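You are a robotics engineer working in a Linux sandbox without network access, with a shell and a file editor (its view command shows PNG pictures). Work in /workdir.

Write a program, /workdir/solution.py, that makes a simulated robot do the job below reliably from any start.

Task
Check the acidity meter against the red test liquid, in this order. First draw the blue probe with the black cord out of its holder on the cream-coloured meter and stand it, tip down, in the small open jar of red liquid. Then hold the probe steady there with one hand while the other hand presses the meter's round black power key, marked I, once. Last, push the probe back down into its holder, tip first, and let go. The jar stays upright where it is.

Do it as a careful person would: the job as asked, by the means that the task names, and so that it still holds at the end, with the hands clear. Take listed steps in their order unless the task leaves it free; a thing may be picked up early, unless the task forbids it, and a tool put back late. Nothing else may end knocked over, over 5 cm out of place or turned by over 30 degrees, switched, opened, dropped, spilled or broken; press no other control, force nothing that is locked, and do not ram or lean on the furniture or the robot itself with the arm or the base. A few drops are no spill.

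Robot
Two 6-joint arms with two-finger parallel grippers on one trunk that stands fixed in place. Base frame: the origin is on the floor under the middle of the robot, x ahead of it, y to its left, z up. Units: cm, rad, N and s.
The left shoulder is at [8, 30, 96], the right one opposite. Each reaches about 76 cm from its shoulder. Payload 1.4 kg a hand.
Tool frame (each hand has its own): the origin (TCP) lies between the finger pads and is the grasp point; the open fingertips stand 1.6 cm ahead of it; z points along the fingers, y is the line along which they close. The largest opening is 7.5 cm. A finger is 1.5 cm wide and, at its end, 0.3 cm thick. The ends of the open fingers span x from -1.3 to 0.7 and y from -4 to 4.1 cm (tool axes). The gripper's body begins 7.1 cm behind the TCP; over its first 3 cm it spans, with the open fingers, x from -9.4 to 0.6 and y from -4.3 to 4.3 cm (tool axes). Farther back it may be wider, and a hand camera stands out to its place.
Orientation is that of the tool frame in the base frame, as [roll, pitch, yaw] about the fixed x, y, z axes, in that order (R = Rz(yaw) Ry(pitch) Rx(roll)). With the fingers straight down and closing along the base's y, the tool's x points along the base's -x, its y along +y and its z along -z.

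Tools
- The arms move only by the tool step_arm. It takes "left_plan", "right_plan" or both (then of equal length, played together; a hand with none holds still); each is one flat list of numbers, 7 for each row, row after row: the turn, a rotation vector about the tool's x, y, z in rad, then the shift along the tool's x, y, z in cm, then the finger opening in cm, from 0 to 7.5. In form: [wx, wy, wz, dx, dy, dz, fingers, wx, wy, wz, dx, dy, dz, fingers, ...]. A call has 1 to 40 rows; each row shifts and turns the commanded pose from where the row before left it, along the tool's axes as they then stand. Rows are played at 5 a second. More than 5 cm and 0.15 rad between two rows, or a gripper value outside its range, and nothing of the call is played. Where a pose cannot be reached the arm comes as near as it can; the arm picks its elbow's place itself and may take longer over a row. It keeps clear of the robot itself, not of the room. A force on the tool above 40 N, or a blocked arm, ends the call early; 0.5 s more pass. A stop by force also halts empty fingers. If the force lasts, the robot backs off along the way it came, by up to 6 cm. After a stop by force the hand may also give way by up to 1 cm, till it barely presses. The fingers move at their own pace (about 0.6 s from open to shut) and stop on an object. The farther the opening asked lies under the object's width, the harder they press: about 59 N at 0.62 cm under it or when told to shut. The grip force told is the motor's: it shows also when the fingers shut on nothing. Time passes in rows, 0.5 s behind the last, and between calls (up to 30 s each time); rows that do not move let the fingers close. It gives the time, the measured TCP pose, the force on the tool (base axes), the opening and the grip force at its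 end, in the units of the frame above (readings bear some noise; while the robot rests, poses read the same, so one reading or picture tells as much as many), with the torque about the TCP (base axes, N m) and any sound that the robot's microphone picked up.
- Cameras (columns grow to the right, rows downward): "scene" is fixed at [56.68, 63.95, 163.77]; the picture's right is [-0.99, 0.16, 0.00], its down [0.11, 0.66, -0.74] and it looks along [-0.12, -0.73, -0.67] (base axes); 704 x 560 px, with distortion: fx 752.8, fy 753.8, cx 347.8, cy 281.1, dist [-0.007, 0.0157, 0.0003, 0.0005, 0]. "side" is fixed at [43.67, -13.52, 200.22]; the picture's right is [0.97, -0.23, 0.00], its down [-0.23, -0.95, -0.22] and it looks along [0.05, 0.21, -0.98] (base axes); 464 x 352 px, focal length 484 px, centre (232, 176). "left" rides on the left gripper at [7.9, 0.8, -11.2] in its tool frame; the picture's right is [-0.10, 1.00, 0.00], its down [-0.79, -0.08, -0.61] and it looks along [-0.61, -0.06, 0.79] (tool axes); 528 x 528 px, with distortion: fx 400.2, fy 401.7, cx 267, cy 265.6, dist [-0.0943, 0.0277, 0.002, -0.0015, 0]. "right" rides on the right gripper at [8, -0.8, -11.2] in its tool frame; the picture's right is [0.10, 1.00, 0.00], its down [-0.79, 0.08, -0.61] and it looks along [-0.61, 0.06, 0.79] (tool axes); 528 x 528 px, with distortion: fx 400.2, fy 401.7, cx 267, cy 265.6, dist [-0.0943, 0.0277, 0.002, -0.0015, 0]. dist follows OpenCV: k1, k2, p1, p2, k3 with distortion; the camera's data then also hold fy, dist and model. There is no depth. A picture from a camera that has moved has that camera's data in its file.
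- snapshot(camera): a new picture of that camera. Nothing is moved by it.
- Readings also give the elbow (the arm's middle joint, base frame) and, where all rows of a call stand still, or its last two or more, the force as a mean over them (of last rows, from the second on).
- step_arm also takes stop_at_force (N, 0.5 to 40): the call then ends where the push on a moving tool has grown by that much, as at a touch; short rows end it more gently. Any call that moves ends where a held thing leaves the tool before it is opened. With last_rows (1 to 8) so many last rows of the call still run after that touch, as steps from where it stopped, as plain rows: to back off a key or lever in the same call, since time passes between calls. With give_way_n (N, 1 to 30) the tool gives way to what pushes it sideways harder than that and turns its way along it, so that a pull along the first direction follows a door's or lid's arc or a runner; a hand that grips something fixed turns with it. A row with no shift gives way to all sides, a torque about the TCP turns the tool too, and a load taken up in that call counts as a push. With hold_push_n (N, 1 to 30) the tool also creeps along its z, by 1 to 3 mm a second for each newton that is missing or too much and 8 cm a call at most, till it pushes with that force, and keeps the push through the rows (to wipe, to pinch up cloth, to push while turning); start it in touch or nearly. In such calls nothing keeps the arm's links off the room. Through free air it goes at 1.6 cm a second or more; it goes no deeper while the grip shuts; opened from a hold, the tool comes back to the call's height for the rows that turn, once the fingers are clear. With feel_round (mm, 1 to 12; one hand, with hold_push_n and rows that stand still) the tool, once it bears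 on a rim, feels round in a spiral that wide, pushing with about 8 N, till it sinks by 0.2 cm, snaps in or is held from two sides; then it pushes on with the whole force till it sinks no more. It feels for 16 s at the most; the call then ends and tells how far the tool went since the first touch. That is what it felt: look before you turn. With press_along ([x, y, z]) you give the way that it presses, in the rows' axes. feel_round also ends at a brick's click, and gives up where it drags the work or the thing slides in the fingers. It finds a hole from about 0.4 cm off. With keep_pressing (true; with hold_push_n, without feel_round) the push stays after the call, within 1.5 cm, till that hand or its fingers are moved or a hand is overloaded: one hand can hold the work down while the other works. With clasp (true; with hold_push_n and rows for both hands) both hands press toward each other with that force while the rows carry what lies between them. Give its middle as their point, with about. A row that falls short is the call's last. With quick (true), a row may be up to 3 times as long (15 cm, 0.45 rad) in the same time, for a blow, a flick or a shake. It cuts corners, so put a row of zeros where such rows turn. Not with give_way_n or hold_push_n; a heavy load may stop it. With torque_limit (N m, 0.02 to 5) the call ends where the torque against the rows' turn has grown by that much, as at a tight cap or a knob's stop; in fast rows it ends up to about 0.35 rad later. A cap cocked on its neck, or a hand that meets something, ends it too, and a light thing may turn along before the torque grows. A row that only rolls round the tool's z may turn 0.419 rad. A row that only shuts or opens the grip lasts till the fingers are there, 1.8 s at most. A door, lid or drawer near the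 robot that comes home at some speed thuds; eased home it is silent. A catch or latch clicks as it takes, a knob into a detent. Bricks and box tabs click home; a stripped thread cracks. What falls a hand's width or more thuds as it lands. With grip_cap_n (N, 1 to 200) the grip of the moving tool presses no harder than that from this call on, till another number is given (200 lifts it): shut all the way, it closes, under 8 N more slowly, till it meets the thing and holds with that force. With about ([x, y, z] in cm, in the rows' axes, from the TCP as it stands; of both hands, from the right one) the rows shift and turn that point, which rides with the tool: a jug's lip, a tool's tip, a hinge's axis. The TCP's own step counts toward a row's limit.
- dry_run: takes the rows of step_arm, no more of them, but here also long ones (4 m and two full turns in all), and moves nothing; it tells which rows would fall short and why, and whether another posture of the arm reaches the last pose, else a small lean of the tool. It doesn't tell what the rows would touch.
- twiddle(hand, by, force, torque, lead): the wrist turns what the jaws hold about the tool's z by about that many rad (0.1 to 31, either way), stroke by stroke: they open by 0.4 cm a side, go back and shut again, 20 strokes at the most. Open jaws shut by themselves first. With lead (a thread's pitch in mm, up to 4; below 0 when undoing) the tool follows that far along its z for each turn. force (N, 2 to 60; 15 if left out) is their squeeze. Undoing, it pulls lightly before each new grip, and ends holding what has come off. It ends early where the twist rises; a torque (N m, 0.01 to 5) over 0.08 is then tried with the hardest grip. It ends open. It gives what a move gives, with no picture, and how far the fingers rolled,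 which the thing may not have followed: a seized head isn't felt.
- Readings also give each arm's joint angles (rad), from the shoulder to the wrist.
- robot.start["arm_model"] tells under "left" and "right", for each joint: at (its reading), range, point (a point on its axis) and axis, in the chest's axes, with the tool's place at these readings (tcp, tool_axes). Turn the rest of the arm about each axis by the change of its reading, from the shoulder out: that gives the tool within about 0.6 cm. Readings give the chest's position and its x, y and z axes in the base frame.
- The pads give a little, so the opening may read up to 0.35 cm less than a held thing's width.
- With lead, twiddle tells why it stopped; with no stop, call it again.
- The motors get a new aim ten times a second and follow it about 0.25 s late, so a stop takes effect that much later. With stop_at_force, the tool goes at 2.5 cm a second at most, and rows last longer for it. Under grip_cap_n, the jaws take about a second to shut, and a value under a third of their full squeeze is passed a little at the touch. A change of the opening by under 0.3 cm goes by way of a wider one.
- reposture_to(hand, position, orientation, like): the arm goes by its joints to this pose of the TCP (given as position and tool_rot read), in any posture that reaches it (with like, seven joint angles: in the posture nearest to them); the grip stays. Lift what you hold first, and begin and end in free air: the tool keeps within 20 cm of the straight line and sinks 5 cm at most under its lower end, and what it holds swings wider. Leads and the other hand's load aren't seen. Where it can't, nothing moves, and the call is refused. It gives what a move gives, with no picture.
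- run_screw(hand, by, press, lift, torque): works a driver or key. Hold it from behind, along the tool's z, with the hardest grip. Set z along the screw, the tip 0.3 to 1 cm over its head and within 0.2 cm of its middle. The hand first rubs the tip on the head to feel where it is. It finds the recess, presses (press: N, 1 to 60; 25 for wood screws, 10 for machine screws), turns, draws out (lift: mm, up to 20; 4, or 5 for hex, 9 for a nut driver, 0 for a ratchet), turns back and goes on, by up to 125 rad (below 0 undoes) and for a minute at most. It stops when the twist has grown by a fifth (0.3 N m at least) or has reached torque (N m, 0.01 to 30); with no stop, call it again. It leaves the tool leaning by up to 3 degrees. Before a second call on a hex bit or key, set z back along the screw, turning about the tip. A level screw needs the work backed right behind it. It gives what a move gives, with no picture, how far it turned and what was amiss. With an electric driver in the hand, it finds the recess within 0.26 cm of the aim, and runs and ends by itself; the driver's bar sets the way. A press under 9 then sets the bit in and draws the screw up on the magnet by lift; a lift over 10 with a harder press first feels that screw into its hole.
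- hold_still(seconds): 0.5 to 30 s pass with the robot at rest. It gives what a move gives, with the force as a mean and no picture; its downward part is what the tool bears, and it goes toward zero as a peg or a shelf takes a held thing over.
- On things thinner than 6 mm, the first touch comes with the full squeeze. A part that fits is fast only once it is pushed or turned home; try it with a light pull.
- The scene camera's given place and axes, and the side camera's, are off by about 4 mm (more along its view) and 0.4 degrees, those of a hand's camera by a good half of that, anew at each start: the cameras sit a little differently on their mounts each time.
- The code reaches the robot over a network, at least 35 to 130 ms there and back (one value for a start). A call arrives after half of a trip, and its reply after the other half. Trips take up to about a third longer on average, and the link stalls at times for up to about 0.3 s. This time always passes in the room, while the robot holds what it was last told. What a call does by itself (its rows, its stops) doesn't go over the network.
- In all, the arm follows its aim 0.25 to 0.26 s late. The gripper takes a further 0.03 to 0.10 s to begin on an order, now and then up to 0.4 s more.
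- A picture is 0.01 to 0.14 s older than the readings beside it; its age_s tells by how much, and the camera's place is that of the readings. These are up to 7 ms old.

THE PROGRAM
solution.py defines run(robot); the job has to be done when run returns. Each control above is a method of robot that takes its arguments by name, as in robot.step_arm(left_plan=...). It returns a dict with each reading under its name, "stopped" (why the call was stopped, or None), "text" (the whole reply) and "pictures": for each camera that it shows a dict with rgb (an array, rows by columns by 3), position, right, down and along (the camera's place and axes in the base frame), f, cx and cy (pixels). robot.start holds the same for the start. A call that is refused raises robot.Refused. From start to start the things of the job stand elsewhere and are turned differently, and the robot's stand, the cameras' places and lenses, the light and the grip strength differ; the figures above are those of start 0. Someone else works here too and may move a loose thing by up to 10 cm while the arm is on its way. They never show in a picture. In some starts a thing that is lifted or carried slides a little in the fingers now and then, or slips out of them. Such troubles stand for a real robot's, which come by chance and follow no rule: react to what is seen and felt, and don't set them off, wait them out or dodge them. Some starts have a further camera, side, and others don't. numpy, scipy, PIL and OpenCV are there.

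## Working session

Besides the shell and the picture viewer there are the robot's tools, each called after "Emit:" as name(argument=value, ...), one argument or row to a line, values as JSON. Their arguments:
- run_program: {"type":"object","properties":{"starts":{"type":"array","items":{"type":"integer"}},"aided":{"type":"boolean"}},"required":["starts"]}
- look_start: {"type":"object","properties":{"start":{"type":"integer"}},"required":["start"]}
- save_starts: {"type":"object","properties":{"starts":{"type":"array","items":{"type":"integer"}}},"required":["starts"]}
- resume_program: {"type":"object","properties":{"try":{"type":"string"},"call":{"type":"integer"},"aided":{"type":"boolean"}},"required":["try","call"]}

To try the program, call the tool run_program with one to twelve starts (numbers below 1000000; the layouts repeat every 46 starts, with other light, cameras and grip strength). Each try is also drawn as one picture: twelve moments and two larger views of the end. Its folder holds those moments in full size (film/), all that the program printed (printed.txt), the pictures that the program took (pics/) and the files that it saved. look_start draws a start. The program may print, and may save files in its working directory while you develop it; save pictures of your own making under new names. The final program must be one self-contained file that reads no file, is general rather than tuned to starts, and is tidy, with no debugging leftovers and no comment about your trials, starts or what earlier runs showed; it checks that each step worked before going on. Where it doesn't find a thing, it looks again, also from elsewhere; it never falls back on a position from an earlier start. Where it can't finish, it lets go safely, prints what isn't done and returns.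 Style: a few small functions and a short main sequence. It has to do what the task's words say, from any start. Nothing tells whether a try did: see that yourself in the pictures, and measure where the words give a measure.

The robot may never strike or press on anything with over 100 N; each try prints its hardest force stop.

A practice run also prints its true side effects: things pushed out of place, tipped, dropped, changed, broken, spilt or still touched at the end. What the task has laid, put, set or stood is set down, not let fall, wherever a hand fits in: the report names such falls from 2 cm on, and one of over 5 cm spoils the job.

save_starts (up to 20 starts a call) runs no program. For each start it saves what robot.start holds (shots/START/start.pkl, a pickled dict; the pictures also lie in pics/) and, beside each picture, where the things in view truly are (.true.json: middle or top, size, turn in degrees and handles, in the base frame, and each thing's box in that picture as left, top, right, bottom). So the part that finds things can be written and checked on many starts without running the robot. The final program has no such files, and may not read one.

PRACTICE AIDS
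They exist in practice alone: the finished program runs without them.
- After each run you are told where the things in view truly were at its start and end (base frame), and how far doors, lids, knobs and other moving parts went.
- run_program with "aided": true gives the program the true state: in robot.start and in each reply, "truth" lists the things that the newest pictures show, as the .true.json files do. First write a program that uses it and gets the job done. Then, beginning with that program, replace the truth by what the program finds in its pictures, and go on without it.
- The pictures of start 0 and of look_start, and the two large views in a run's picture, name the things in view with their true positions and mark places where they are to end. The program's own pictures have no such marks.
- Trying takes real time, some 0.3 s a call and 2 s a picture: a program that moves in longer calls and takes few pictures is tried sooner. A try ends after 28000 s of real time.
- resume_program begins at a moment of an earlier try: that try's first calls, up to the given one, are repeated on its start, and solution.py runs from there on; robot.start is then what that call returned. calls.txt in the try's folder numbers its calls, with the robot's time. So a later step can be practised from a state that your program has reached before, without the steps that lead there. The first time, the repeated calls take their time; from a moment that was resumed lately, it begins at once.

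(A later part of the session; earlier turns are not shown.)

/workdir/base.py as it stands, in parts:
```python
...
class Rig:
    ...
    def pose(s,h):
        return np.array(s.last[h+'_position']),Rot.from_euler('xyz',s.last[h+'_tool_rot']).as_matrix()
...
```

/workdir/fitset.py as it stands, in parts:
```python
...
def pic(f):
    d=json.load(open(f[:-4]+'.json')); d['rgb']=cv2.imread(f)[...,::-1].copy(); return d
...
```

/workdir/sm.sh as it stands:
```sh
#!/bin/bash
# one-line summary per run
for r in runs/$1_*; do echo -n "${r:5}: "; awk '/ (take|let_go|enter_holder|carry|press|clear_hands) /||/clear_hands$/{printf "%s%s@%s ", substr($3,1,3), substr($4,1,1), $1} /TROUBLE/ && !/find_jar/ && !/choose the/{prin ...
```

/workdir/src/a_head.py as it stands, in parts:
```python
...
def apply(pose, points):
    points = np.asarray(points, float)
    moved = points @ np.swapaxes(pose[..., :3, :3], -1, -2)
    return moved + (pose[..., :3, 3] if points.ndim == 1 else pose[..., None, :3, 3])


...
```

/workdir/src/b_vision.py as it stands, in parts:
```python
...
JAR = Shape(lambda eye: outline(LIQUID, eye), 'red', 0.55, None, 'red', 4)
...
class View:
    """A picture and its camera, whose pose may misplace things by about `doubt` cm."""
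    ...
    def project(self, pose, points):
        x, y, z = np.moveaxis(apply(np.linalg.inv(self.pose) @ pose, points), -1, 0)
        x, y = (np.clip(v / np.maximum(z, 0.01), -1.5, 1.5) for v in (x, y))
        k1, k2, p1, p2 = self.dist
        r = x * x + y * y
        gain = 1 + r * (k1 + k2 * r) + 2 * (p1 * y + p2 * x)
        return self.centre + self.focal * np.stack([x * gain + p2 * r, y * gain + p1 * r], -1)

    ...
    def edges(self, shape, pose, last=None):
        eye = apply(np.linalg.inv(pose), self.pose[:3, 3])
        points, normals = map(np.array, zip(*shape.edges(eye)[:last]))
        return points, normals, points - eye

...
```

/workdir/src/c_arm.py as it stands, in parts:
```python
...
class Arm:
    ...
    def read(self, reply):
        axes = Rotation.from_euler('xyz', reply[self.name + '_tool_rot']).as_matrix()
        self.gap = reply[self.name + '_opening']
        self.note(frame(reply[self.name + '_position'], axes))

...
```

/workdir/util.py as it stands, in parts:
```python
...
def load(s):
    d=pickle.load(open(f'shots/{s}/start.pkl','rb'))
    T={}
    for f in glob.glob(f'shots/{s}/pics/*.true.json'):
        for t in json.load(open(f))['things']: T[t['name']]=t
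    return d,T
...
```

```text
truly, parts that move: meter power key slides from 0 (shut) to 2 (open) mm: -0 at the start, -0 to 0.6 on the way, -0 at the end; bench scale tare button slides from 0 (shut) to 2 (open) mm: -0 at the start, -0 to -0 on the way, -0 at the end; heat knob turns from 0 (shut) to 270 (open) degrees: 0 at the start, 0 to 0 on the way, 0 at the end; current knob turns from 0 (shut) to 270 (open) degrees: 0 at the start, 0 to 0 on the way, 0 at the end; supply power switch turns from -12 (shut) to 12 (open) degrees: -12 at the start, -12 to -12 on the way, -12 at the end; counter zero key slides from 0 (shut) to 2 (open) mm: -0 at the start, -0 to -0 on the way, -0 at the end; output key slides from 0 (shut) to 2 (open) mm: -0 at the start, -0 to -0 on the way, -0 at the end; dial turns from 0 (shut) to 355 (open) degrees: 0 at the start, 0 to 0 on the way, -0 at the end
cleared 210

start 1061: the program ran to its end; ended at 410 s after 209 calls; force stops 0; side effects: none; picture: runs/035_start1061/film.png
truly, at the start (base frame, cm): meter probe middle [78.5, -2.4, 98.5], turned -90.0 degrees; red buffer jar middle [44.4, 5.5, 93.7], turned -151.0 degrees; meter power key middle [74.5, -7.5, 93.4], slid to -0.0 (shut 0.0, open 0.2); probe holder top [78.5, -2.4, 90.9], turned -90.0 degrees; red screw cap middle [52.0, 19.0, 90.7], turned -90.0 degrees; yellow buffer jar middle [57.0, 40.0, 93.7], turned -90.0 degrees; yellow screw cap middle [57.0, 40.0, 97.1], turned -90.0 degrees; sample jar middle [55.0, 50.0, 93.7], turned -90.0 degrees; white screw cap middle [55.0, 50.0, 97.1], turned -90.0 degrees; tube clamp lever middle [47.4, -58.5, 101.0], turned to -0.0 degrees (shut 0.0, open 70.0); current knob middle [69.1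, -33.0, 93.6], turned to 0.0 degrees (shut 0.0, open 270.0); thumb nut middle [69.5, 30.0, 93.3], turned -90.0 degrees; thumb nut middle [69.5, 22.0, 93.3], turned -90.0 degrees; output key middle [70.0, -27.4, 93.6], slid to -0.0 (shut 0.0, open 0.2); supply power switch middle [69.8, -23.8, 93.5], turned to -12.0 degrees (shut -12.0, open 12.0); counter zero key middle [70.0, -34.2, 98.3], slid to -0.0 (shut 0.0, open 0.2)
truly, at the end (base frame, cm): meter probe middle [78.6, -2.2, 98.5], turned -101.0 degrees; red buffer jar middle [44.6, 5.5, 93.7], turned -151.0 degrees; meter power key middle [74.6, -7.5, 93.4], slid to -0.0 (shut 0.0, open 0.2); probe holder top [78.4, -2.3, 90.9], turned -88.0 degrees; tube clamp lever middle [47.4, -58.5, 101.0], turned to -0.0 degrees (shut 0.0, open 70.0); pump direction switch middle [51.3, -59.5, 103.9], turned to 0.0 degrees (shut -25.0, open 25.0); pump inlet tube middle [46.5, -57.2, 93.3]; tube connector middle [44.7, -57.9, 90.7], turned -52.0 degrees; white screw cap middle [55.0, 50.0, 97.1], turned -90.0 degrees; yellow screw cap middle [57.0, 40.0, 97.1], turned -90.0 degrees; pump track shoe middle [48.4, -64.5, 99.5], slid to -0.0 (shut 0.0, open 0.6); sample jar middle [55.0, 50.0, 93.7], turned -90.0 degrees; yellow buffer jar middle [57.0, 40.0, 93.7], turned -90.0 degrees; pump rotor middle [48.7, -64.4, 96.2], turned to 0.0 degrees (shut 0.0, open 360.0); flow cell middle [50.1, -69.7, 114.3], turned -90.0 degrees; green test lead middle [63.6, -46.7, 109.5]
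truly, parts that move: meter power key slides from 0 (shut) to 2 (open) mm: -0 at the start, -0 to 0.7 on the way, -0 at the end; tube clamp lever turns from 0 (shut) to 70 (open) degrees: -0 at the start, -0 to -0 on the way, -0 at the end; current knob turns from 0 (shut) to 270 (open) degrees: 0 at the start, 0 to 0 on the way, 0 at the end; output key slides from 0 (shut) to 2 (open) mm: -0 at the start, -0 to -0 on the way, -0 at the end; supply power switch turns from -12 (shut) to 12 (open) degrees: -12 at the start, -12 to -12 on the way, -12 at the end; counter zero key slides from 0 (shut) to 2 (open) mm: -0 at the start, -0 to -0 on the way, -0 at the end; pump speed knob turns from 0 (shut) to 270 (open) degrees: 135 at the start, 135 to 135 on the way, 135 at the end; calibration key slides from 0 (shut) to 2 (open) mm: -0 at the start, -0 to -0 on the way, -0 at the end
no side
cleared 209

start 1085: the program ran to its end; ended at 443 s after 252 calls; force stops 0; side effects: none; picture: runs/035_start1085/film.png
truly, at the start (base frame, cm): meter probe middle [78.5, -2.4, 98.5], turned -90.0 degrees; red buffer jar middle [44.6, 12.9, 93.7], turned -92.0 degrees; meter power key middle [74.5, -7.5, 93.4], slid to -0.0 (shut 0.0, open 0.2); probe holder top [78.5, -2.4, 90.9], turned -90.0 degrees; red screw cap middle [52.0, 19.0, 90.7], turned -90.0 degrees; yellow buffer jar middle [57.0, 40.0, 93.7], turned -90.0 degrees; yellow screw cap middle [57.0, 40.0, 97.1], turned -90.0 degrees; sample jar middle [55.0, 50.0, 93.7], turned -90.0 degrees; white screw cap middle [55.0, 50.0, 97.1], turned -90.0 degrees; tube clamp lever middle [47.4, -58.5, 101.0], turned to -0.0 degrees (shut 0.0, open 70.0); current knob middle [69.1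, -33.0, 93.6], turned to 0.0 degrees (shut 0.0, open 270.0); thumb nut middle [69.5, 30.0, 93.3], turned -90.0 degrees; supply power switch middle [69.8, -23.8, 93.5], turned to -12.0 degrees (shut -12.0, open 12.0); thumb nut middle [69.5, 22.0, 93.3], turned -90.0 degrees; green test lead middle [63.6, -46.7, 109.5]; peristaltic pump middle [56.4, -62.0, 98.2], turned -73.0 degrees
truly, at the end (base frame, cm): meter probe middle [78.3, -2.5, 98.5], turned -122.0 degrees; red buffer jar middle [44.6, 12.9, 93.7], turned -92.0 degrees; meter power key middle [74.4, -7.7, 93.4], slid to -0.0 (shut 0.0, open 0.2); probe holder top [78.2, -2.5, 90.9], turned -88.0 degrees; tube clamp lever middle [47.4, -58.5, 101.0], turned to -0.0 degrees (shut 0.0, open 70.0); pump direction switch middle [51.3, -59.5, 103.9], turned to 0.0 degrees (shut -25.0, open 25.0); pump inlet tube middle [46.5, -57.2, 93.3]; tube connector middle [44.7, -57.9, 90.7], turned -52.0 degrees; white screw cap middle [55.0, 50.0, 97.1], turned -90.0 degrees; pump track shoe middle [48.4, -64.5, 99.5], slid to -0.0 (shut 0.0, open 0.6); yellow screw cap middle [57.0, 40.0, 97.1], turned -90.0 degrees; green crocodile clip middle [53.8, -65.4, 118.7], turned -90.0 degrees; pump rotor middle [48.7, -64.4, 96.2], turned to 0.0 degrees (shut 0.0, open 360.0); sample jar middle [55.0, 50.0, 93.7], turned -90.0 degrees; flow cell middle [50.1, -69.7, 114.3], turned -90.0 degrees; yellow buffer jar middle [57.0, 40.0, 93.7], turned -90.0 degrees
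truly, parts that move: meter power key slides from 0 (shut) to 2 (open) mm: -0 at the start, -0 to 0.7 on the way, -0 at the end; tube clamp lever turns from 0 (shut) to 70 (open) degrees: -0 at the start, -0 to -0 on the way, -0 at the end; current knob turns from 0 (shut) to 270 (open) degrees: 0 at the start, 0 to 0 on the way, 0 at the end; supply power switch turns from -12 (shut) to 12 (open) degrees: -12 at the start, -12 to -12 on the way, -12 at the end; calibration key slides from 0 (shut) to 2 (open) mm: -0 at the start, -0 to -0 on the way, -0 at the end; dial turns from 0 (shut) to 355 (open) degrees: 0 at the start, 0 to 0 on the way, -0 at the end; output key slides from 0 (shut) to 2 (open) mm: -0 at the start, -0 to -0 on the way, -0 at the end; counter zero key slides from 0 (shut) to 2 (open) mm: -0 at the start, -0 to -0 on the way, -0 at the end
cleared 252

start 1091: the program ran to its end; ended at 280 s after 142 calls; force stops 0; side effects: none; picture: runs/035_start1091/film.png
truly, at the start (base frame, cm): meter probe middle [68.5, 2.6, 98.5], turned -90.0 degrees; red buffer jar middle [55.8, 15.3, 93.7], turned -105.0 degrees; meter power key middle [64.5, -2.5, 93.4], slid to -0.0 (shut 0.0, open 0.2); probe holder top [68.5, 2.6, 90.9], turned -90.0 degrees; tube clamp lever middle [37.4, -53.5, 101.0], turned to -0.0 degrees (shut 0.0, open 70.0); pump inlet tube middle [36.5, -52.2, 93.3]; red screw cap middle [42.0, 24.0, 90.7], turned -90.0 degrees; tube connector middle [34.7, -52.9, 90.7], turned -52.0 degrees; pump direction switch middle [41.3, -54.5, 103.9], turned to 0.0 degrees (shut -25.0, open 25.0); pump track shoe middle [38.4, -59.5, 99.5], slid to -0.0 (shut 0.0, open 0.6); pump rotor middle [38.7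, -59.4, 96.2], turned to 0.0 degrees (shut 0.0, open 360.0); yellow screw cap middle [47.0, 45.0, 97.1], turned -90.0 degrees; feed tube middle [32.4, -67.0, 94.7]; yellow buffer jar middle [47.0, 45.0, 93.7], turned -90.0 degrees; pump speed knob middle [43.8, -61.6, 104.1], turned to 135.0 degrees (shut 0.0, open 270.0); peristaltic pump middle [46.4, -57.0, 98.2], turned -73.0 degrees
truly, at the end (base frame, cm): meter probe middle [68.5, 2.5, 98.5], turned -92.0 degrees; red buffer jar middle [55.8, 15.3, 93.7], turned -105.0 degrees; meter power key middle [64.6, -2.4, 93.4], slid to -0.0 (shut 0.0, open 0.2); probe holder top [68.6, 2.7, 90.9], turned -90.0 degrees; tube clamp lever middle [37.4, -53.5, 101.0], turned to -0.0 degrees (shut 0.0, open 70.0); pump direction switch middle [41.3, -54.5, 103.9], turned to 0.0 degrees (shut -25.0, open 25.0); pump inlet tube middle [36.5, -52.2, 93.3]; green crocodile clip middle [43.8, -60.4, 118.7], turned -90.0 degrees; pump track shoe middle [38.4, -59.5, 99.5], slid to -0.0 (shut 0.0, open 0.6); yellow screw cap middle [47.0, 45.0, 97.1], turned -90.0 degrees; tube connector middle [34.7, -52.9, 90.7], turned -52.0 degrees; green test lead middle [53.6, -41.7, 109.5]; flow cell middle [40.1, -64.7, 114.3], turned -90.0 degrees; pump rotor middle [38.7, -59.4, 96.2], turned to 0.0 degrees (shut 0.0, open 360.0); white screw cap middle [45.0, 55.0, 97.1], turned -90.0 degrees; pump speed knob middle [43.8, -61.6, 104.1], turned to 135.0 degrees (shut 0.0, open 270.0)
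truly, parts that move: meter power key slides from 0 (shut) to 2 (open) mm: -0 at the start, -0 to 0.7 on the way, -0 at the end; tube clamp lever turns from 0 (shut) to 70 (open) degrees: -0 at the start, -0 to -0 on the way, -0 at the end; pump direction switch turns from -25 (shut) to 25 (open) degrees: 0 at the start, 0 to 0 on the way, 0 at the end; pump track shoe slides from 0 (shut) to 6 (open) mm: -0 at the start, -0 to -0 on the way, -0 at the end; pump rotor turns from 0 (shut) to 360 (open) degrees: 0 at the start, 0 to 0 on the way, 0 at the end; pump speed knob turns from 0 (shut) to 270 (open) degrees: 135 at the start, 135 to 135 on the way, 135 at the end; calibration key slides from 0 (shut) to 2 (open) mm: -0 at the start, -0 to -0 on the way, -0 at the end; dial turns from 0 (shut) to 355 (open) degrees: 0 at the start, 0 to 0 on the way, 0 at the end
no side
cleared 142

start 1082: the program ran to its end; ended at 316 s after 196 calls; force stops 0; side effects: none; picture: runs/035_start1082/film.png
truly, at the start (base frame, cm): meter probe middle [68.5, 7.6, 98.5], turned -90.0 degrees; red buffer jar middle [38.7, 14.9, 93.7], turned -79.0 degrees; meter power key middle [64.5, 2.5, 93.4], slid to -0.0 (shut 0.0, open 0.2); probe holder top [68.5, 7.6, 90.9], turned -90.0 degrees; tube clamp lever middle [37.4, -48.5, 101.0], turned to -0.0 degrees (shut 0.0, open 70.0); pump inlet tube middle [36.5, -47.2, 93.3]; red screw cap middle [42.0, 29.0, 90.7], turned -90.0 degrees; tube connector middle [34.7, -47.9, 90.7], turned -52.0 degrees; pump track shoe middle [38.4, -54.5, 99.5], slid to -0.0 (shut 0.0, open 0.6); pump direction switch middle [41.3, -49.5, 103.9], turned to 0.0 degrees (shut -25.0, open 25.0); pump rotor middle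 [38.7, -54.4, 96.2], turned to 0.0 degrees (shut 0.0, open 360.0); feed tube middle [32.4, -62.0, 94.7]; pump speed knob middle [43.8, -56.6, 104.1], turned to 135.0 degrees (shut 0.0, open 270.0); flow cell middle [40.1, -59.7, 114.3], turned -90.0 degrees; peristaltic pump middle [46.4, -52.0, 98.2], turned -73.0 degrees; yellow screw cap middle [47.0, 50.0, 97.1], turned -90.0 degrees
truly, at the end (base frame, cm): meter probe middle [68.6, 7.7, 98.5], turned -94.0 degrees; red buffer jar middle [38.7, 14.9, 93.7], turned -79.0 degrees; meter power key middle [64.6, 2.6, 93.4], slid to -0.0 (shut 0.0, open 0.2); probe holder top [68.6, 7.7, 90.9], turned -90.0 degrees; tube clamp lever middle [37.4, -48.5, 101.0], turned to -0.0 degrees (shut 0.0, open 70.0); pump direction switch middle [41.3, -49.5, 103.9], turned to 0.0 degrees (shut -25.0, open 25.0); green crocodile clip middle [43.8, -55.4, 118.7], turned -90.0 degrees; pump track shoe middle [38.4, -54.5, 99.5], slid to -0.0 (shut 0.0, open 0.6); flow cell middle [40.1, -59.7, 114.3], turned -90.0 degrees; pump inlet tube middle [36.5, -47.2, 93.3]; pump rotor middle [38.7, -54.4, 96.2], turned to 0.0 degrees (shut 0.0, open 360.0); tube connector middle [34.7, -47.9, 90.7], turned -52.0 degrees; pump speed knob middle [43.8, -56.6, 104.1], turned to 135.0 degrees (shut 0.0, open 270.0); cell feed line middle [39.4, -61.7, 102.2]; green test lead middle [53.6, -36.7, 109.5]; yellow screw cap middle [47.0, 50.0, 97.1], turned -90.0 degrees
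truly, parts that move: meter power key slides from 0 (shut) to 2 (open) mm: -0 at the start, -0 to 0.7 on the way, -0 at the end; tube clamp lever turns from 0 (shut) to 70 (open) degrees: -0 at the start, -0 to -0 on the way, -0 at the end; pump track shoe slides from 0 (shut) to 6 (open) mm: -0 at the start, -0 to -0 on the way, -0 at the end; pump direction switch turns from -25 (shut) to 25 (open) degrees: 0 at the start, 0 to 0 on the way, 0 at the end; pump rotor turns from 0 (shut) to 360 (open) degrees: 0 at the start, 0 to 0 on the way, 0 at the end; pump speed knob turns from 0 (shut) to 270 (open) degrees: 135 at the start, 135 to 135 on the way, 135 at the end; calibration key slides from 0 (shut) to 2 (open) mm: -0 at the start, -0 to -0 on the way, -0 at the end; dial turns from 0 (shut) to 355 (open) degrees: 0 at the start, 0 to 0 on the way, 0 at the end
cleared 196

start 1084: the program ran to its end; ended at 271 s after 135 calls; force stops 0; side effects: none; picture: runs/035_start1084/film.png
truly, at the start (base frame, cm): meter probe middle [73.5, -2.4, 98.5], turned -90.0 degrees; red buffer jar middle [57.1, 15.3, 93.7], turned 65.0 degrees; meter power key middle [69.5, -7.5, 93.4], slid to -0.0 (shut 0.0, open 0.2); probe holder top [73.5, -2.4, 90.9], turned -90.0 degrees; red screw cap middle [47.0, 19.0, 90.7], turned -90.0 degrees; yellow buffer jar middle [52.0, 40.0, 93.7], turned -90.0 degrees; yellow screw cap middle [52.0, 40.0, 97.1], turned -90.0 degrees; sample jar middle [50.0, 50.0, 93.7], turned -90.0 degrees; white screw cap middle [50.0, 50.0, 97.1], turned -90.0 degrees; current knob middle [64.1, -33.0, 93.6], turned to 0.0 degrees (shut 0.0, open 270.0); thumb nut middle [64.5, 30.0, 93.3], turned -90.0 degrees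; thumb nut middle [64.5, 22.0, 93.3], turned -90.0 degrees; supply power switch middle [64.8, -23.8, 93.5], turned to -12.0 degrees (shut -12.0, open 12.0); stained titanium electrode middle [66.6, 26.0, 92.2], turned -90.0 degrees; spare cell block middle [68.5, 26.0, 91.9], turned -90.0 degrees; cell window frame middle [68.5, 26.0, 92.4], turned -90.0 degrees
truly, at the end (base frame, cm): meter probe middle [73.4, -2.4, 98.5], turned -86.0 degrees; red buffer jar middle [57.1, 15.3, 93.7], turned 65.0 degrees; meter power key middle [69.5, -7.5, 93.4], slid to -0.0 (shut 0.0, open 0.2); probe holder top [73.4, -2.3, 90.9], turned -89.0 degrees; tube clamp lever middle [42.4, -58.5, 101.0], turned to -0.0 degrees (shut 0.0, open 70.0); pump inlet tube middle [41.5, -57.2, 93.3]; white screw cap middle [50.0, 50.0, 97.1], turned -90.0 degrees; yellow screw cap middle [52.0, 40.0, 97.1], turned -90.0 degrees; tube connector middle [39.7, -57.9, 90.7], turned -52.0 degrees; pump track shoe middle [43.4, -64.5, 99.5], slid to -0.0 (shut 0.0, open 0.6); sample jar middle [50.0, 50.0, 93.7], turned -90.0 degrees; yellow buffer jar middle [52.0, 40.0, 93.7], turned -90.0 degrees; green test lead middle [58.6, -46.7, 109.5]; pump rotor middle [43.7, -64.4, 96.2], turned to 0.0 degrees (shut 0.0, open 360.0); flow cell middle [45.1, -69.7, 114.3], turned -90.0 degrees; pump speed knob middle [48.8, -66.6, 104.1], turned to 135.0 degrees (shut 0.0, open 270.0)
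truly, parts that move: meter power key slides from 0 (shut) to 2 (open) mm: -0 at the start, -0 to 0.7 on the way, -0 at the end; current knob turns from 0 (shut) to 270 (open) degrees: 0 at the start, 0 to 0 on the way, 0 at the end; supply power switch turns from -12 (shut) to 12 (open) degrees: -12 at the start, -12 to -12 on the way, -12 at the end; calibration key slides from 0 (shut) to 2 (open) mm: -0 at the start, -0 to -0 on the way, -0 at the end; dial turns from 0 (shut) to 355 (open) degrees: 0 at the start, 0 to 0 on the way, 0 at the end; output key slides from 0 (shut) to 2 (open) mm: -0 at the start, -0 to -0 on the way, -0 at the end; counter zero key slides from 0 (shut) to 2 (open) mm: -0 at the start, -0 to -0 on the way, -0 at the end; tube clamp lever turns from 0 (shut) to 70 (open) degrees: -0 at the start, -0 to -0 on the way, -0 at the end
no side
cleared 135
```

```bash
cd /workdir && ./sm.sh 035 && grep -v "calib\|fingers \[" runs/035_start1099/log.txt | awk '$1>=44 && $1<=175' | grep -v "ink\|meter?\|steer r \[3, 4, 5\]" | sed 's/  */ /g; s/\[ /[/g; s/ \]/]/g' | cut -c1-140 | awk '/ jar \[/{k=$4$5; if(k==p) next; p=k} {print}' | head -120
```

```text
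035_start1061: takr@18 carr@36 letr@54 takl@59 prer@84 letl@119 takr@124 carr@154 entr@158 letr@200 cle@205 elbow 0 meter [-0.140.16-0.]1.9
035_start1066: takl@24 carl@43 prer@73 carl@113 entl@117 letl@152 cle@158 elbow 0 meter 
035_start1072: takl@24 carl@46 carl@60 prer@90 carl@137 entl@140 letl@175 cle@181 elbow 0 meter [0.040.10.]-0.3
035_start1082: takl@24 carl@45 prer@72 carl@113 entl@117 letl@186 cle@192 elbow 0 meter [0.060.130.]-0.2
035_start1083: takr@18 carr@36 letr@56 takl@61 prer@84 letl@118 takr@123 carr@148 entr@151 letr@181 cle@186 elbow 0 meter 
035_start1084: takl@18 carl@34 prer@58 carl@96 entl@99 letl@126 cle@131 elbow 0 meter [-0.090.10.]0.7
035_start1085: takr@24 carr@44 letr@75 takl@81 prer@107 letl@142 takr@148 letr@161 carr@190 entr@193 letr@241 cle@247 elbow 0 meter [-0.29-0.05-0.]1.7
035_start1086: takl@18 carl@36 prer@62 carl@102 entl@105 letl@149 cle@154 elbow 0 meter [0.130.170.]-0.3
035_start1091: takl@18 carl@35 prer@59 carl@100 entl@103 letl@134 cle@139 elbow 0 meter [0.080.09-0.]
035_start1092: takl@24 carl@43 prer@72 carl@120 entl@123 letl@154 cle@160 elbow 0 meter [0.160.240.]-0.5
035_start1093: takr@24 carr@47 letr@67 takl@73 prer@100 letl@134 takr@140 carr@167 entr@170 letr@207 cle@213 elbow 0 meter [0.060.110.]-0.0
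035_start1099: takr@24 carr@43 letr@64 takl@70 prer@98 letl@133 takr@139 carr@165 entr@168 letr@200 cle@206 elbow 0 meter 
 44 92 follow l [-44.05 63.94 25.5] [20. 56. 4.] el 1.43 lag [-0.1 -0.2 0.4 0.2 -0.4 -0.3] gap 7.5 err [-0.16 -0.04 0.07]
 44 92 choose r [0. 0.] cost 0.0 gap 4.2 spare 12.9
 45 98 follow r [-19.3 11.95 10.46] [23. 11. -0.] el 1.93 lag [-0.1 -0.7 0.1 0. -0.3 0.2] gap 1.44 err [-0.14 0.11 -0.57]
 45 98 watch left
 45 98 choose l [-0.22 -0.05 2.64 -0.02 0.03] cost 0.3 gap 4.9 spare 7.7
 46 104 follow l [-27.51 23.85 17.63] [-58. 44. -0.] el 1.37 lag [-0.1 1. -0.5 -0.2 0.3 0.1] gap 7.5 err [-0.01 0.02 0.32]
 46 104 line_up right
 50 104 jar [-18.48 11.89] [0. 0.61 0.75 0.78] 
 50 104 probe [-19.3 11.88 18.33] tip [-19.58 11.77 10.84] tilt 2.3 [0.54 0.88 0.4 0.73] 
 50 104 held [-0.26 -0.12 12.59] pitch 9 gap 1.44
 50 104 choose r [0. 0.] cost 0.0 gap 3.8 spare 12.5
 51 107 follow r [-18.91 11.74 9.5] [23. 13. -0.] el 1.92 lag [-0.2 0.4 -0.9 -0.5 -0.1 -0.] gap 1.44 err [-0.09 -0. -0.51]
 52 108 steer r [1] [-18.79 11.76 9.15] [23. 14. -0.] el 1.91 lag [-0.1 0.5 -0.7 -0.5 0.1 -0.] gap 1.44
 53 110 steer r [3, 4] [-18.76 11.77 9.15] [23. 14. -0.] el 1.91 lag [-0.1 0.4 -0.6 -1.1 0.1 -0.] gap 1.44
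 54 111 steer r [3, 4] [-18.58 11.86 9.34] [23. 13. -0.] el 1.91 lag [-0.1 0.4 -0.5 -1.2 0.1 -0.] gap 1.44
 58 111 jar [-18.53 11.91] [0. 0.67 0.69 0.69] 
 58 111 probe [-18.14 12.23 16.7] tip [-18.62 12.07 9.22] tilt 3.9 [0.46 0.77 0.46 0.71] 
 58 111 held [-0.28 -0.29 12.71] pitch 9 gap 1.44
 58 111 choose r [0. 0.] cost 0.0 gap 3.9 spare 12.6
 58 111 choose r [0. 0.] cost 0.0 gap 3.9 spare 12.6
 58 111 settle_in_jar right
 59 120 follow r [-19.01 11.79 0.46] [23. 14. -1.] el 2.21 lag [-0.3 0.3 0.4 -1. -0.4 -0.2] gap 1.44 err [-0.11 0.03 -0.45]
 60 121 steer r [1] [-19.04 11.77 0.27] [23. 14. -0.] el 2.21 lag [-0.3 0.5 0.1 -0.6 -0.4 -0.2] gap 1.44
 64 121 jar [-18.46 11.87] [0. 0.58 0.56 0.67] 
 64 121 probe [-18.48 11.57 7.88] tip [-19.1 11.31 0.41] tilt 5.2 [0.5 0.52 0.02 0.23] 
 64 121 held [-0.27 0.11 12.62] pitch 8 gap 1.44
 64 121 let_go right
 65 124 gap r 4.53
 65 124 choose r [0.] cost 0.0 gap 4.1 spare 9.9
 66 129 follow r [-24.64 9.28 14.82] [23. 14. -1.] el 2.39 lag [0. -0.4 0.8 -0. 0.3 0.] gap 4.53 err [-0.04 0.09 0.21]
 70 129 jar [-18.42 11.84] [0. 0.61 0.19 0.58] 
 70 129 probe [-17.39 12.62 7.71] tip [-19.55 11.43 0.62] tilt 19.2 [0.5 0.48 0.02 0.58] 
 70 129 hold_in_jar left
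 70 129 take left
 70 129 watch right
 71 132 gap r 7.5
 71 132 choose r [0.31 0. -0.17 0.03 0.03] cost 0.2 gap 6.5 spare 10.1
 72 137 follow r [-29. 4.7 16.48] [42. 48. 1.] el 1.73 lag [-0.2 0.5 -0.6 0.4 -0.5 -0.3] gap 7.5 err [-0.02 -0.03 -0.13]
 75 137 jar [-18.46 11.94] [0.53 0. 0.61] 
 75 137 probe [-17.33 12.73 7.64] tip [-19.02 11.77 0.4] tilt 15.0 [0.27 0. 0.69] 
 76 140 gap l 4.47
 76 140 choose l [0.01 -0.01 0.01] cost 0.1 gap 3.2 spare 11.3
 77 146 follow l [-20.34 17.63 13.8] [-46. 12. -14.] el 1.89 lag [0. 0.7 0.4 -0.8 -0. -0.5] gap 4.47 err [-0.12 0. -0.06]
 81 146 jar [-18.33 11.89] [0. 0.53 0. 0.58] 
 81 146 probe [-17.23 12.57 7.58] tip [-19.01 10.9 0.49] tilt 19.0 [0.44 0.21 0. 0.65] 
 81 146 choose l [-0.03 -0.02 -0.02] cost 0.3 gap 3.0 spare 12.4
 82 152 follow l [-16.04 13.82 12.49] [-49. 7. -19.] el 1.69 lag [-0.3 0.7 -0.7 0.7 -0.6 -0.4] gap 4.47 err [-0.02 0.12 0.08]
 83 155 gap l 1.44
 83 155 choose l [-0.08 0.] cost 0.0 gap 3.5 spare 7.5
 84 164 follow l [-18.66 12.3 0.99] [-48. 12. -0.] el 1.6 lag [-0.2 -0.9 -0.7 -0.1 -0.1 0.2] gap 1.44 err [-0.01 0.11 -0.73]
 84 164 settle_in_jar left
 85 165 follow l [-18.72 12.15 0.76] [-48. 12. -0.] el 1.62 lag [-0.1 -0. 0.3 -1. 0.2 0.3] gap 1.44 err [-0.14 0.04 -0.16]
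 86 167 steer l [1] [-18.67 12.1 0.66] [-48. 12. -0.] el 1.62 lag [-0.1 0.2 0.1 -0.5 0.1 0.3] gap 1.44
 87 168 steer l [1] [-18.8 12.16 0.45] [-49. 12. -0.] el 1.63 lag [-0.1 0.7 -0.1 -0.5 -0.1 0.2] gap 1.44
 88 170 steer l [1] [-18.76 12.15 0.44] [-49. 12. -0.] el 1.63 lag [-0.1 0.8 -0. -0.4 -0.1 0.2] gap 1.44
 89 171 steer l [1] [-18.61 11.97 0.4] [-48. 11. -0.] el 1.63 lag [-0.1 1. -0. 0.2 0. 0.2] gap 1.44
 93 171 jar [-18.79 11.58] [0. 0.58 0. 0.] 
 93 171 probe [-18.28 11.55 7.86] tip [-19.08 12.38 0.45] tilt 8.8 [0.38 0.4 0. 0.] 
 93 171 held [-0.51 -0.03 12.76] pitch 3 gap 1.44
 93 171 press_key right
 94 175 gap r 2.22
 94 175 hover right
 94 175 choose r [0.01 0.08 0.] cost 20.8 gap 0.6 spare 11.5
 95 180 follow r [-5.03 -6.44 10.99] [6. 25. 10.] el 1.61 lag [-0.3 0.8 -0.3 -1. 0.2 0.4] gap 2.22 err [-0.12 0.15 0.11]
 98 180 TROUBLE find_jar the jar is not to be seen [0. 0. 0.17]
 98 180 press right
 98 180 choose r [-0.01 0.07 -0.] cost 20.8 gap 0.6 spare 11.5
 99 183 follow r [-4.58 -6.47 6.87] [5. 29. 11.] el 1.61 lag [-0.3 0.9 -0.2 -0.2 0.2 0.3] gap 2.22 err [0.14 0.1 0.58]
100 185 steer r [3, 4] [-4.59 -6.49 6.7] [5. 29. 11.] el 1.61 lag [-0.3 0.8 -0.2 0.3 0.3 0.2] gap 2.22
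101 186 steer r [3, 4] [-4.8 -6.5 6.47] [5. 30. 11.] el 1.61 lag [-0.3 0.8 -0.3 0.1 0.4 0.2] gap 2.22
102 189 steer r [1] [-4.65 -6.64 4.99] [5. 31. 11.] el 1.61 lag [-0.2 2.3 -0.1 0.5 0.3 0.2] gap 2.22
123 203 TEXT heard: click
126 208 steer r [1] [-4.46 -6.71 7.25] [4. 28. 13.] el 1.6 lag [-0. -0.8 0.3 -0.2 0.3 0.1] gap 2.22
126 208 hover right
126 208 choose r [-0.01 0.08 0.] cost 20.8 gap 0.6 spare 11.5
127 213 follow r [-4.96 -6.53 11.02] [5. 25. 11.] el 1.61 lag [0.2 0.7 0.5 0.2 0.4 -0.] gap 2.22 err [-0.05 0.03 0.13]
130 213 TROUBLE find_jar the jar is not to be seen [0. 0.08 0.]
131 220 put_back
131 220 watch right
132 222 gap r 7.5
132 222 choose r [0.43 0.04 1.69 -0.02 0.01] cost 5.6 gap 5.4 spare 8.1
133 228 follow r [-27.62 2.39 18.3] [45. 49. -1.] el 1.57 lag [0.2 -0.4 -0.4 0.6 -0.5 -0.2] gap 7.5 err [0.09 -0.11 0.17]
133 228 let_go left
134 230 gap l 4.44
134 230 choose l [0.] cost 0.0 gap 3.9 spare 14.2
135 235 follow l [-22.55 16.47 14.08] [-48. 12. -0.] el 1.93 lag [0.1 -0.7 0.4 -0.5 0.3 0.4] gap 4.44 err [0.02 0. -0.22]
139 235 jar [-18.7 11.97] [0. 0.58 0. 0.61] 
139 235 probe [-17.81 10.95 7.65] tip [-19.16 13.17 0.62] tilt 20.3 [0.42 0.5 0. 0.6] 
139 235 fetch
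139 235 choose_carrier
139 235 TROUBLE choose the left arm has no room there 
139 235 choose r [0. 0. 0. 0. 0.] cost 0.0 gap 5.0 spare 6.5
139 235 hold_in_jar right
139 235 take right
139 235 watch left
140 239 gap l 7.44
140 239 choose l [-0.32 -0.01 0.47 0.07 0.03] cost 0.3 gap 8.8 spare 5.4
141 244 follow l [-24.67 24.14 16.79] [-56. 47. 2.] el 1.2 lag [0.1 0.3 -0.5 0.4 0.1 0.3] gap 7.44 err [0.01 -0.02 -0.21]
144 244 TROUBLE find_jar the jar is not to be seen [0.31 0.03 0.03]
144 244 probe [-17.83 10.71 7.78] tip [-19.29 12.3 0.6] tilt 16.8 [0.5 0. 0.62] 
145 248 gap r 4.5
145 248 choose r [0. 0. 0.] cost 0.1 gap 3.3 spare 11.6
146 254 follow r [-21.96 6.89 14.26] [28. 17. 17.] el 2.27 lag [0.4 -0.7 0.6 -0.9 0.8 0.4] gap 4.5 err [-0.02 -0.08 -0.1]
150 254 jar [-17.36 10.48] [0. 0.47 0. 0.36] 
150 254 probe [-17.19 9.95 7.52] tip [-17.24 9.84 0.03] tilt 0.9 [0.06 0.62 0. 0.85] 
150 254 choose r [0. 0. 0.] cost 0.6 gap 2.9 spare 9.8
151 262 follow r [-17.21 9.95 12.51] [20. 12. -0.] el 2.23 lag [0.1 0.6 -0.4 -0.8 0.3 -0.3] gap 4.5 err [-0.05 -0.08 -0.12]
152 265 gap r 1.41
152 265 choose r [0. 0.] cost 0.0 gap 3.7 spare 13.7
153 270 follow r [-17.84 10.18 1.12] [20. 16. -0.] el 2.12 lag [0.2 -0.5 -0.7 -0. 0.1 0.4] gap 1.41 err [-0.09 -0.11 -0.6]
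153 270 settle_in_jar right
154 271 follow r [-17.88 10.23 0.73] [21. 16. -0.] el 2.14 lag [0.1 0.6 0.4 -1.2 -0.1 0.4] gap 1.41 err [-0.2 -0.07 -0.19]
155 273 steer r [1] [-17.89 10.26 0.27] [20. 16. -0.] el 2.14 lag [0. 0.6 -0.1 -0.5 -0.2 0.3] gap 1.41
159 273 jar [-18.14 9.45] [0. 0.5 0.67 0.5] 
159 273 probe [-17.07 10.68 7.94] tip [-19.2 10. 0.78] tilt 17.3 [0.52 0.44 0.1 0.33] 
159 273 held [-1.5 -0. 12.21] pitch -2 gap 1.41
159 273 lift_out right
160 279 follow r [-18.18 10.16 9.] [21. 16. -0.] el 1.86 lag [0.2 -0.6 -0.7 -0. 0.2 0.2] gap 1.41 err [-0.11 -0.04 -0.41]
161 281 steer r [1] [-18.35 10.16 10.03] [21. 15. -0.] el 1.86 lag [0.1 -0.6 -0.5 -0.4 0.2 0.1] gap 1.41
165 281 jar [-18.49 9.67] [0. 0.61 0.72 0.75] 
```

```bash
cd /workdir && cat pv.py; cat t24.py; cat t37.py | head -40; ls runs/035_start1099/pics | grep -v json | sed -n 70,100p | tr '\n' ' '
```

```text
# pv.py RUN N ... : the pictures of the probe fit at call N (flipped upright for hands)
import sys,glob,pickle,cv2,numpy as np
run='runs/'+sys.argv[1]; fs=[f for f in sorted(glob.glob(run+'/pics/*.png')) if '/000_' not in f]
F=pickle.load(open(run+'/fits.pkl','rb')); rows=[]
for n in map(int,sys.argv[2:]):
    f=[f for f in F if f['n']==n][-1]; ims=[]
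    for v in f['views'][:3]:
        p=fs[v['tag']]; im=cv2.imread(p)
        if 'left' in p or 'right' in p: im=im[::-1,::-1]
        ims.append(cv2.resize(im,(int(528*im.shape[1]/im.shape[0]),528)))
    r=np.hstack(ims); rows.append(np.pad(r,((0,0),(0,1760-r.shape[1]),(0,0))))
cv2.imwrite('o.png',np.vstack(rows))
exec(open('fitset.py').read().split("if __name__")[0])
def tiles(run,n,k=-1,r=10,size=330):
    f=[f for f in cases(run) if f['n']==n][k]; p,sh=locate(f['vs'],PROBE,f['guess'],f['spread'],f['pivot']*Z,6000); out=[]
    for v,s in zip(f['vs'],sh):
        im=cv2.imread(v.file); c=v.project(frame(f['true']),[0*Z])[0]; sc=v.focal[0]/np.linalg.norm(f['true']-v.pose[:3,3]); k=size/2/(r*sc)
        t=cv2.warpAffine(im,np.array([[k,0,size/2-k*c[0]],[0,k,size/2-k*c[1]]]),(size,size),flags=cv2.INTER_CUBIC)
        for q in v.project(p,v.edges(PROBE,p)[0]): cv2.circle(t,tuple((k*(q-c)+size/2).round().astype(int).tolist()),1,(0,255,0),-1)
        cv2.putText(t,f'{run[-3:]} {n} {s:.2f}',(3,14),0,.5,(0,255,255),1); out.append(t)
    return np.hstack((out+[np.zeros_like(out[0])]*3)[:3])
if __name__=='__main__':
    a=sys.argv[1:]; cv2.imwrite('o.png',np.vstack([tiles('runs/'+r,int(n)) for r,n in zip(a[::2],a[1::2])]))
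import sys
exec(open('fitset.py').read().split("def cases")[0])
run='runs/'+sys.argv[1]; fs=[f for f in sorted(glob.glob(run+'/pics/*.png')) if '/000_' not in f]
F=pickle.load(open(run+'/fits.pkl','rb')); rows=[]
for n in map(int,sys.argv[2:]):
    f=[f for f in F if f['n']==n][-1]; vs=[]
    for d in f['views']:
        v=View(pic(fs[d['tag']]),0); v.pose=d['pose']; v.doubt=d['doubt']; v.file=fs[d['tag']]; vs.append(v)
    print(n,'guess',f['guess'][:3,3]-f['m0'],[v.doubt for v in vs])
    for sub in (vs,vs,vs,vs[:3],vs[:3],vs[:2]):
        p,_=see_probe(sub,f['guess'],f['spread'],f['pivot']); print('   ',len(sub),p[:3,3]-f['m0'],p[:3,2],round(_,2))
    p,_=see_probe(vs,f['guess'],f['spread'],f['pivot']); ims=[]
    for v in vs:
        im=cv2.imread(v.file); c=v.project(p,7*Z); s=v.focal[0]/np.linalg.norm(v.pose[:3,3]-apply(p,7*Z)); k=400/(18*s)
        M=np.array([[k,0,200-k*c[0]],[0,k,200-k*c[1]]]); im=cv2.warpAffine(im,M,(400,400),flags=cv2.INTER_CUBIC)
        for u in v.project(p,v.edges(PROBE,p)[0]): cv2.circle(im,tuple((M@np.r_[u,1]).round().astype(int)),1,(0,255,0),-1)
        ims.append(im)
    rows.append(np.hstack(ims))
cv2.imwrite('o.png',np.vstack(rows))
139_right.png 142_right.png 144_right.png 149_right.png 150_scene.png 151_side.png 158_left.png 159_right.png 160_scene.png 161_side.png 164_left.png 165_scene.png 166_side.png 169_right.png 170_left.png 171_scene.png 172_side.png 179_right.png 180_left.png 181_scene.png 182_side.png 185_right.png 186_left.png 187_scene.png 188_side.png 193_right.png 194_left.png 195_scene.png 196_side.png 204_right.png 205_left.png 
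```

```bash
cd /workdir && export OMP_NUM_THREADS=1 OPENBLAS_NUM_THREADS=1 && cat > t43.py <<'E'
# t43.py RUN N...: all views at the probe fit of call N, cropped round the jar, with the jar as held at that time
import sys
exec(open('fitset.py').read().split("def cases")[0])
run='runs/'+sys.argv[1]; fs=[f for f in sorted(glob.glob(run+'/pics/*.png')) if '/000_' not in f]
F=pickle.load(open(run+'/fits.pkl','rb')); rows=[]
for n in map(int,sys.argv[2:]):
    f=[f for f in F if f['n']==n][-1]; ims=[]; p=f['jar']
    for d in f['views']:
        v=View(pic(fs[d['tag']]),0); v.pose=d['pose']; v.doubt=d['doubt']
        im=cv2.imread(fs[d['tag']]); c=v.project(p,7*Z); s=v.focal[0]/np.linalg.norm(v.pose[:3,3]-apply(p,7*Z)); k=360/(22*s)
        M=np.array([[k,0,180-k*c[0]],[0,k,180-k*c[1]]]); im=cv2.warpAffine(im,M,(360,360),flags=cv2.INTER_CUBIC)
        for u in v.project(p,v.edges(JAR,p)[0]): cv2.circle(im,tuple((M@np.r_[u,1]).round().astype(int).tolist()),1,(0,255,0),-1)
        cv2.putText(im,f"{n} {fs[d['tag']].split('/')[-1]}",(3,14),0,.5,(0,255,255),1);ims.append(im)
    rows.append(np.hstack((ims+[ims[0]*0]*2)[:4]))
cv2.imwrite('o.png',np.vstack(rows))
E
python t43.py 035_start1099 139 144 150 159; head -20 fitset.py
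```

```text
import sys,glob,json,pickle
exec(''.join(open(f'src/{p}.py').read() for p in['a_head','b_vision']))
np.set_printoptions(precision=2,suppress=True,linewidth=200)
def pic(f):
    d=json.load(open(f[:-4]+'.json')); d['rgb']=cv2.imread(f)[...,::-1].copy(); return d
def cases(run):
    fs=[f for f in sorted(glob.glob(run+'/pics/*.png')) if '/000_' not in f]
    for f in pickle.load(open(run+'/fits.pkl','rb')):
        if f['truth'] is None: continue
        vs=[]
        for d in f['views']:
            v=View(pic(fs[d['tag']]),0); v.pose=d['pose']; v.doubt=d['doubt']; v.file=fs[d['tag']]; vs.append(v)
        m0=f.setdefault('first',None)
        f['true']=np.array(f['truth']['centre'])-f['O']+f['m0']; f['vs']=vs; f['run']=run
        c=f['true']-f['m0']; near=np.linalg.norm(apply(f['guess'],7.5*Z)-f['true'])<4.5
        held=f['pivot']>10
        f['kind']='absent' if not near else ('held ' if held else 'stand ')+('free' if c[2]>15 else 'holder' if np.hypot(*c[:2])<3 else 'jar')
        yield f
def report(fit,runs='runs/029*',worst=4):
    from multiprocessing import Pool
```

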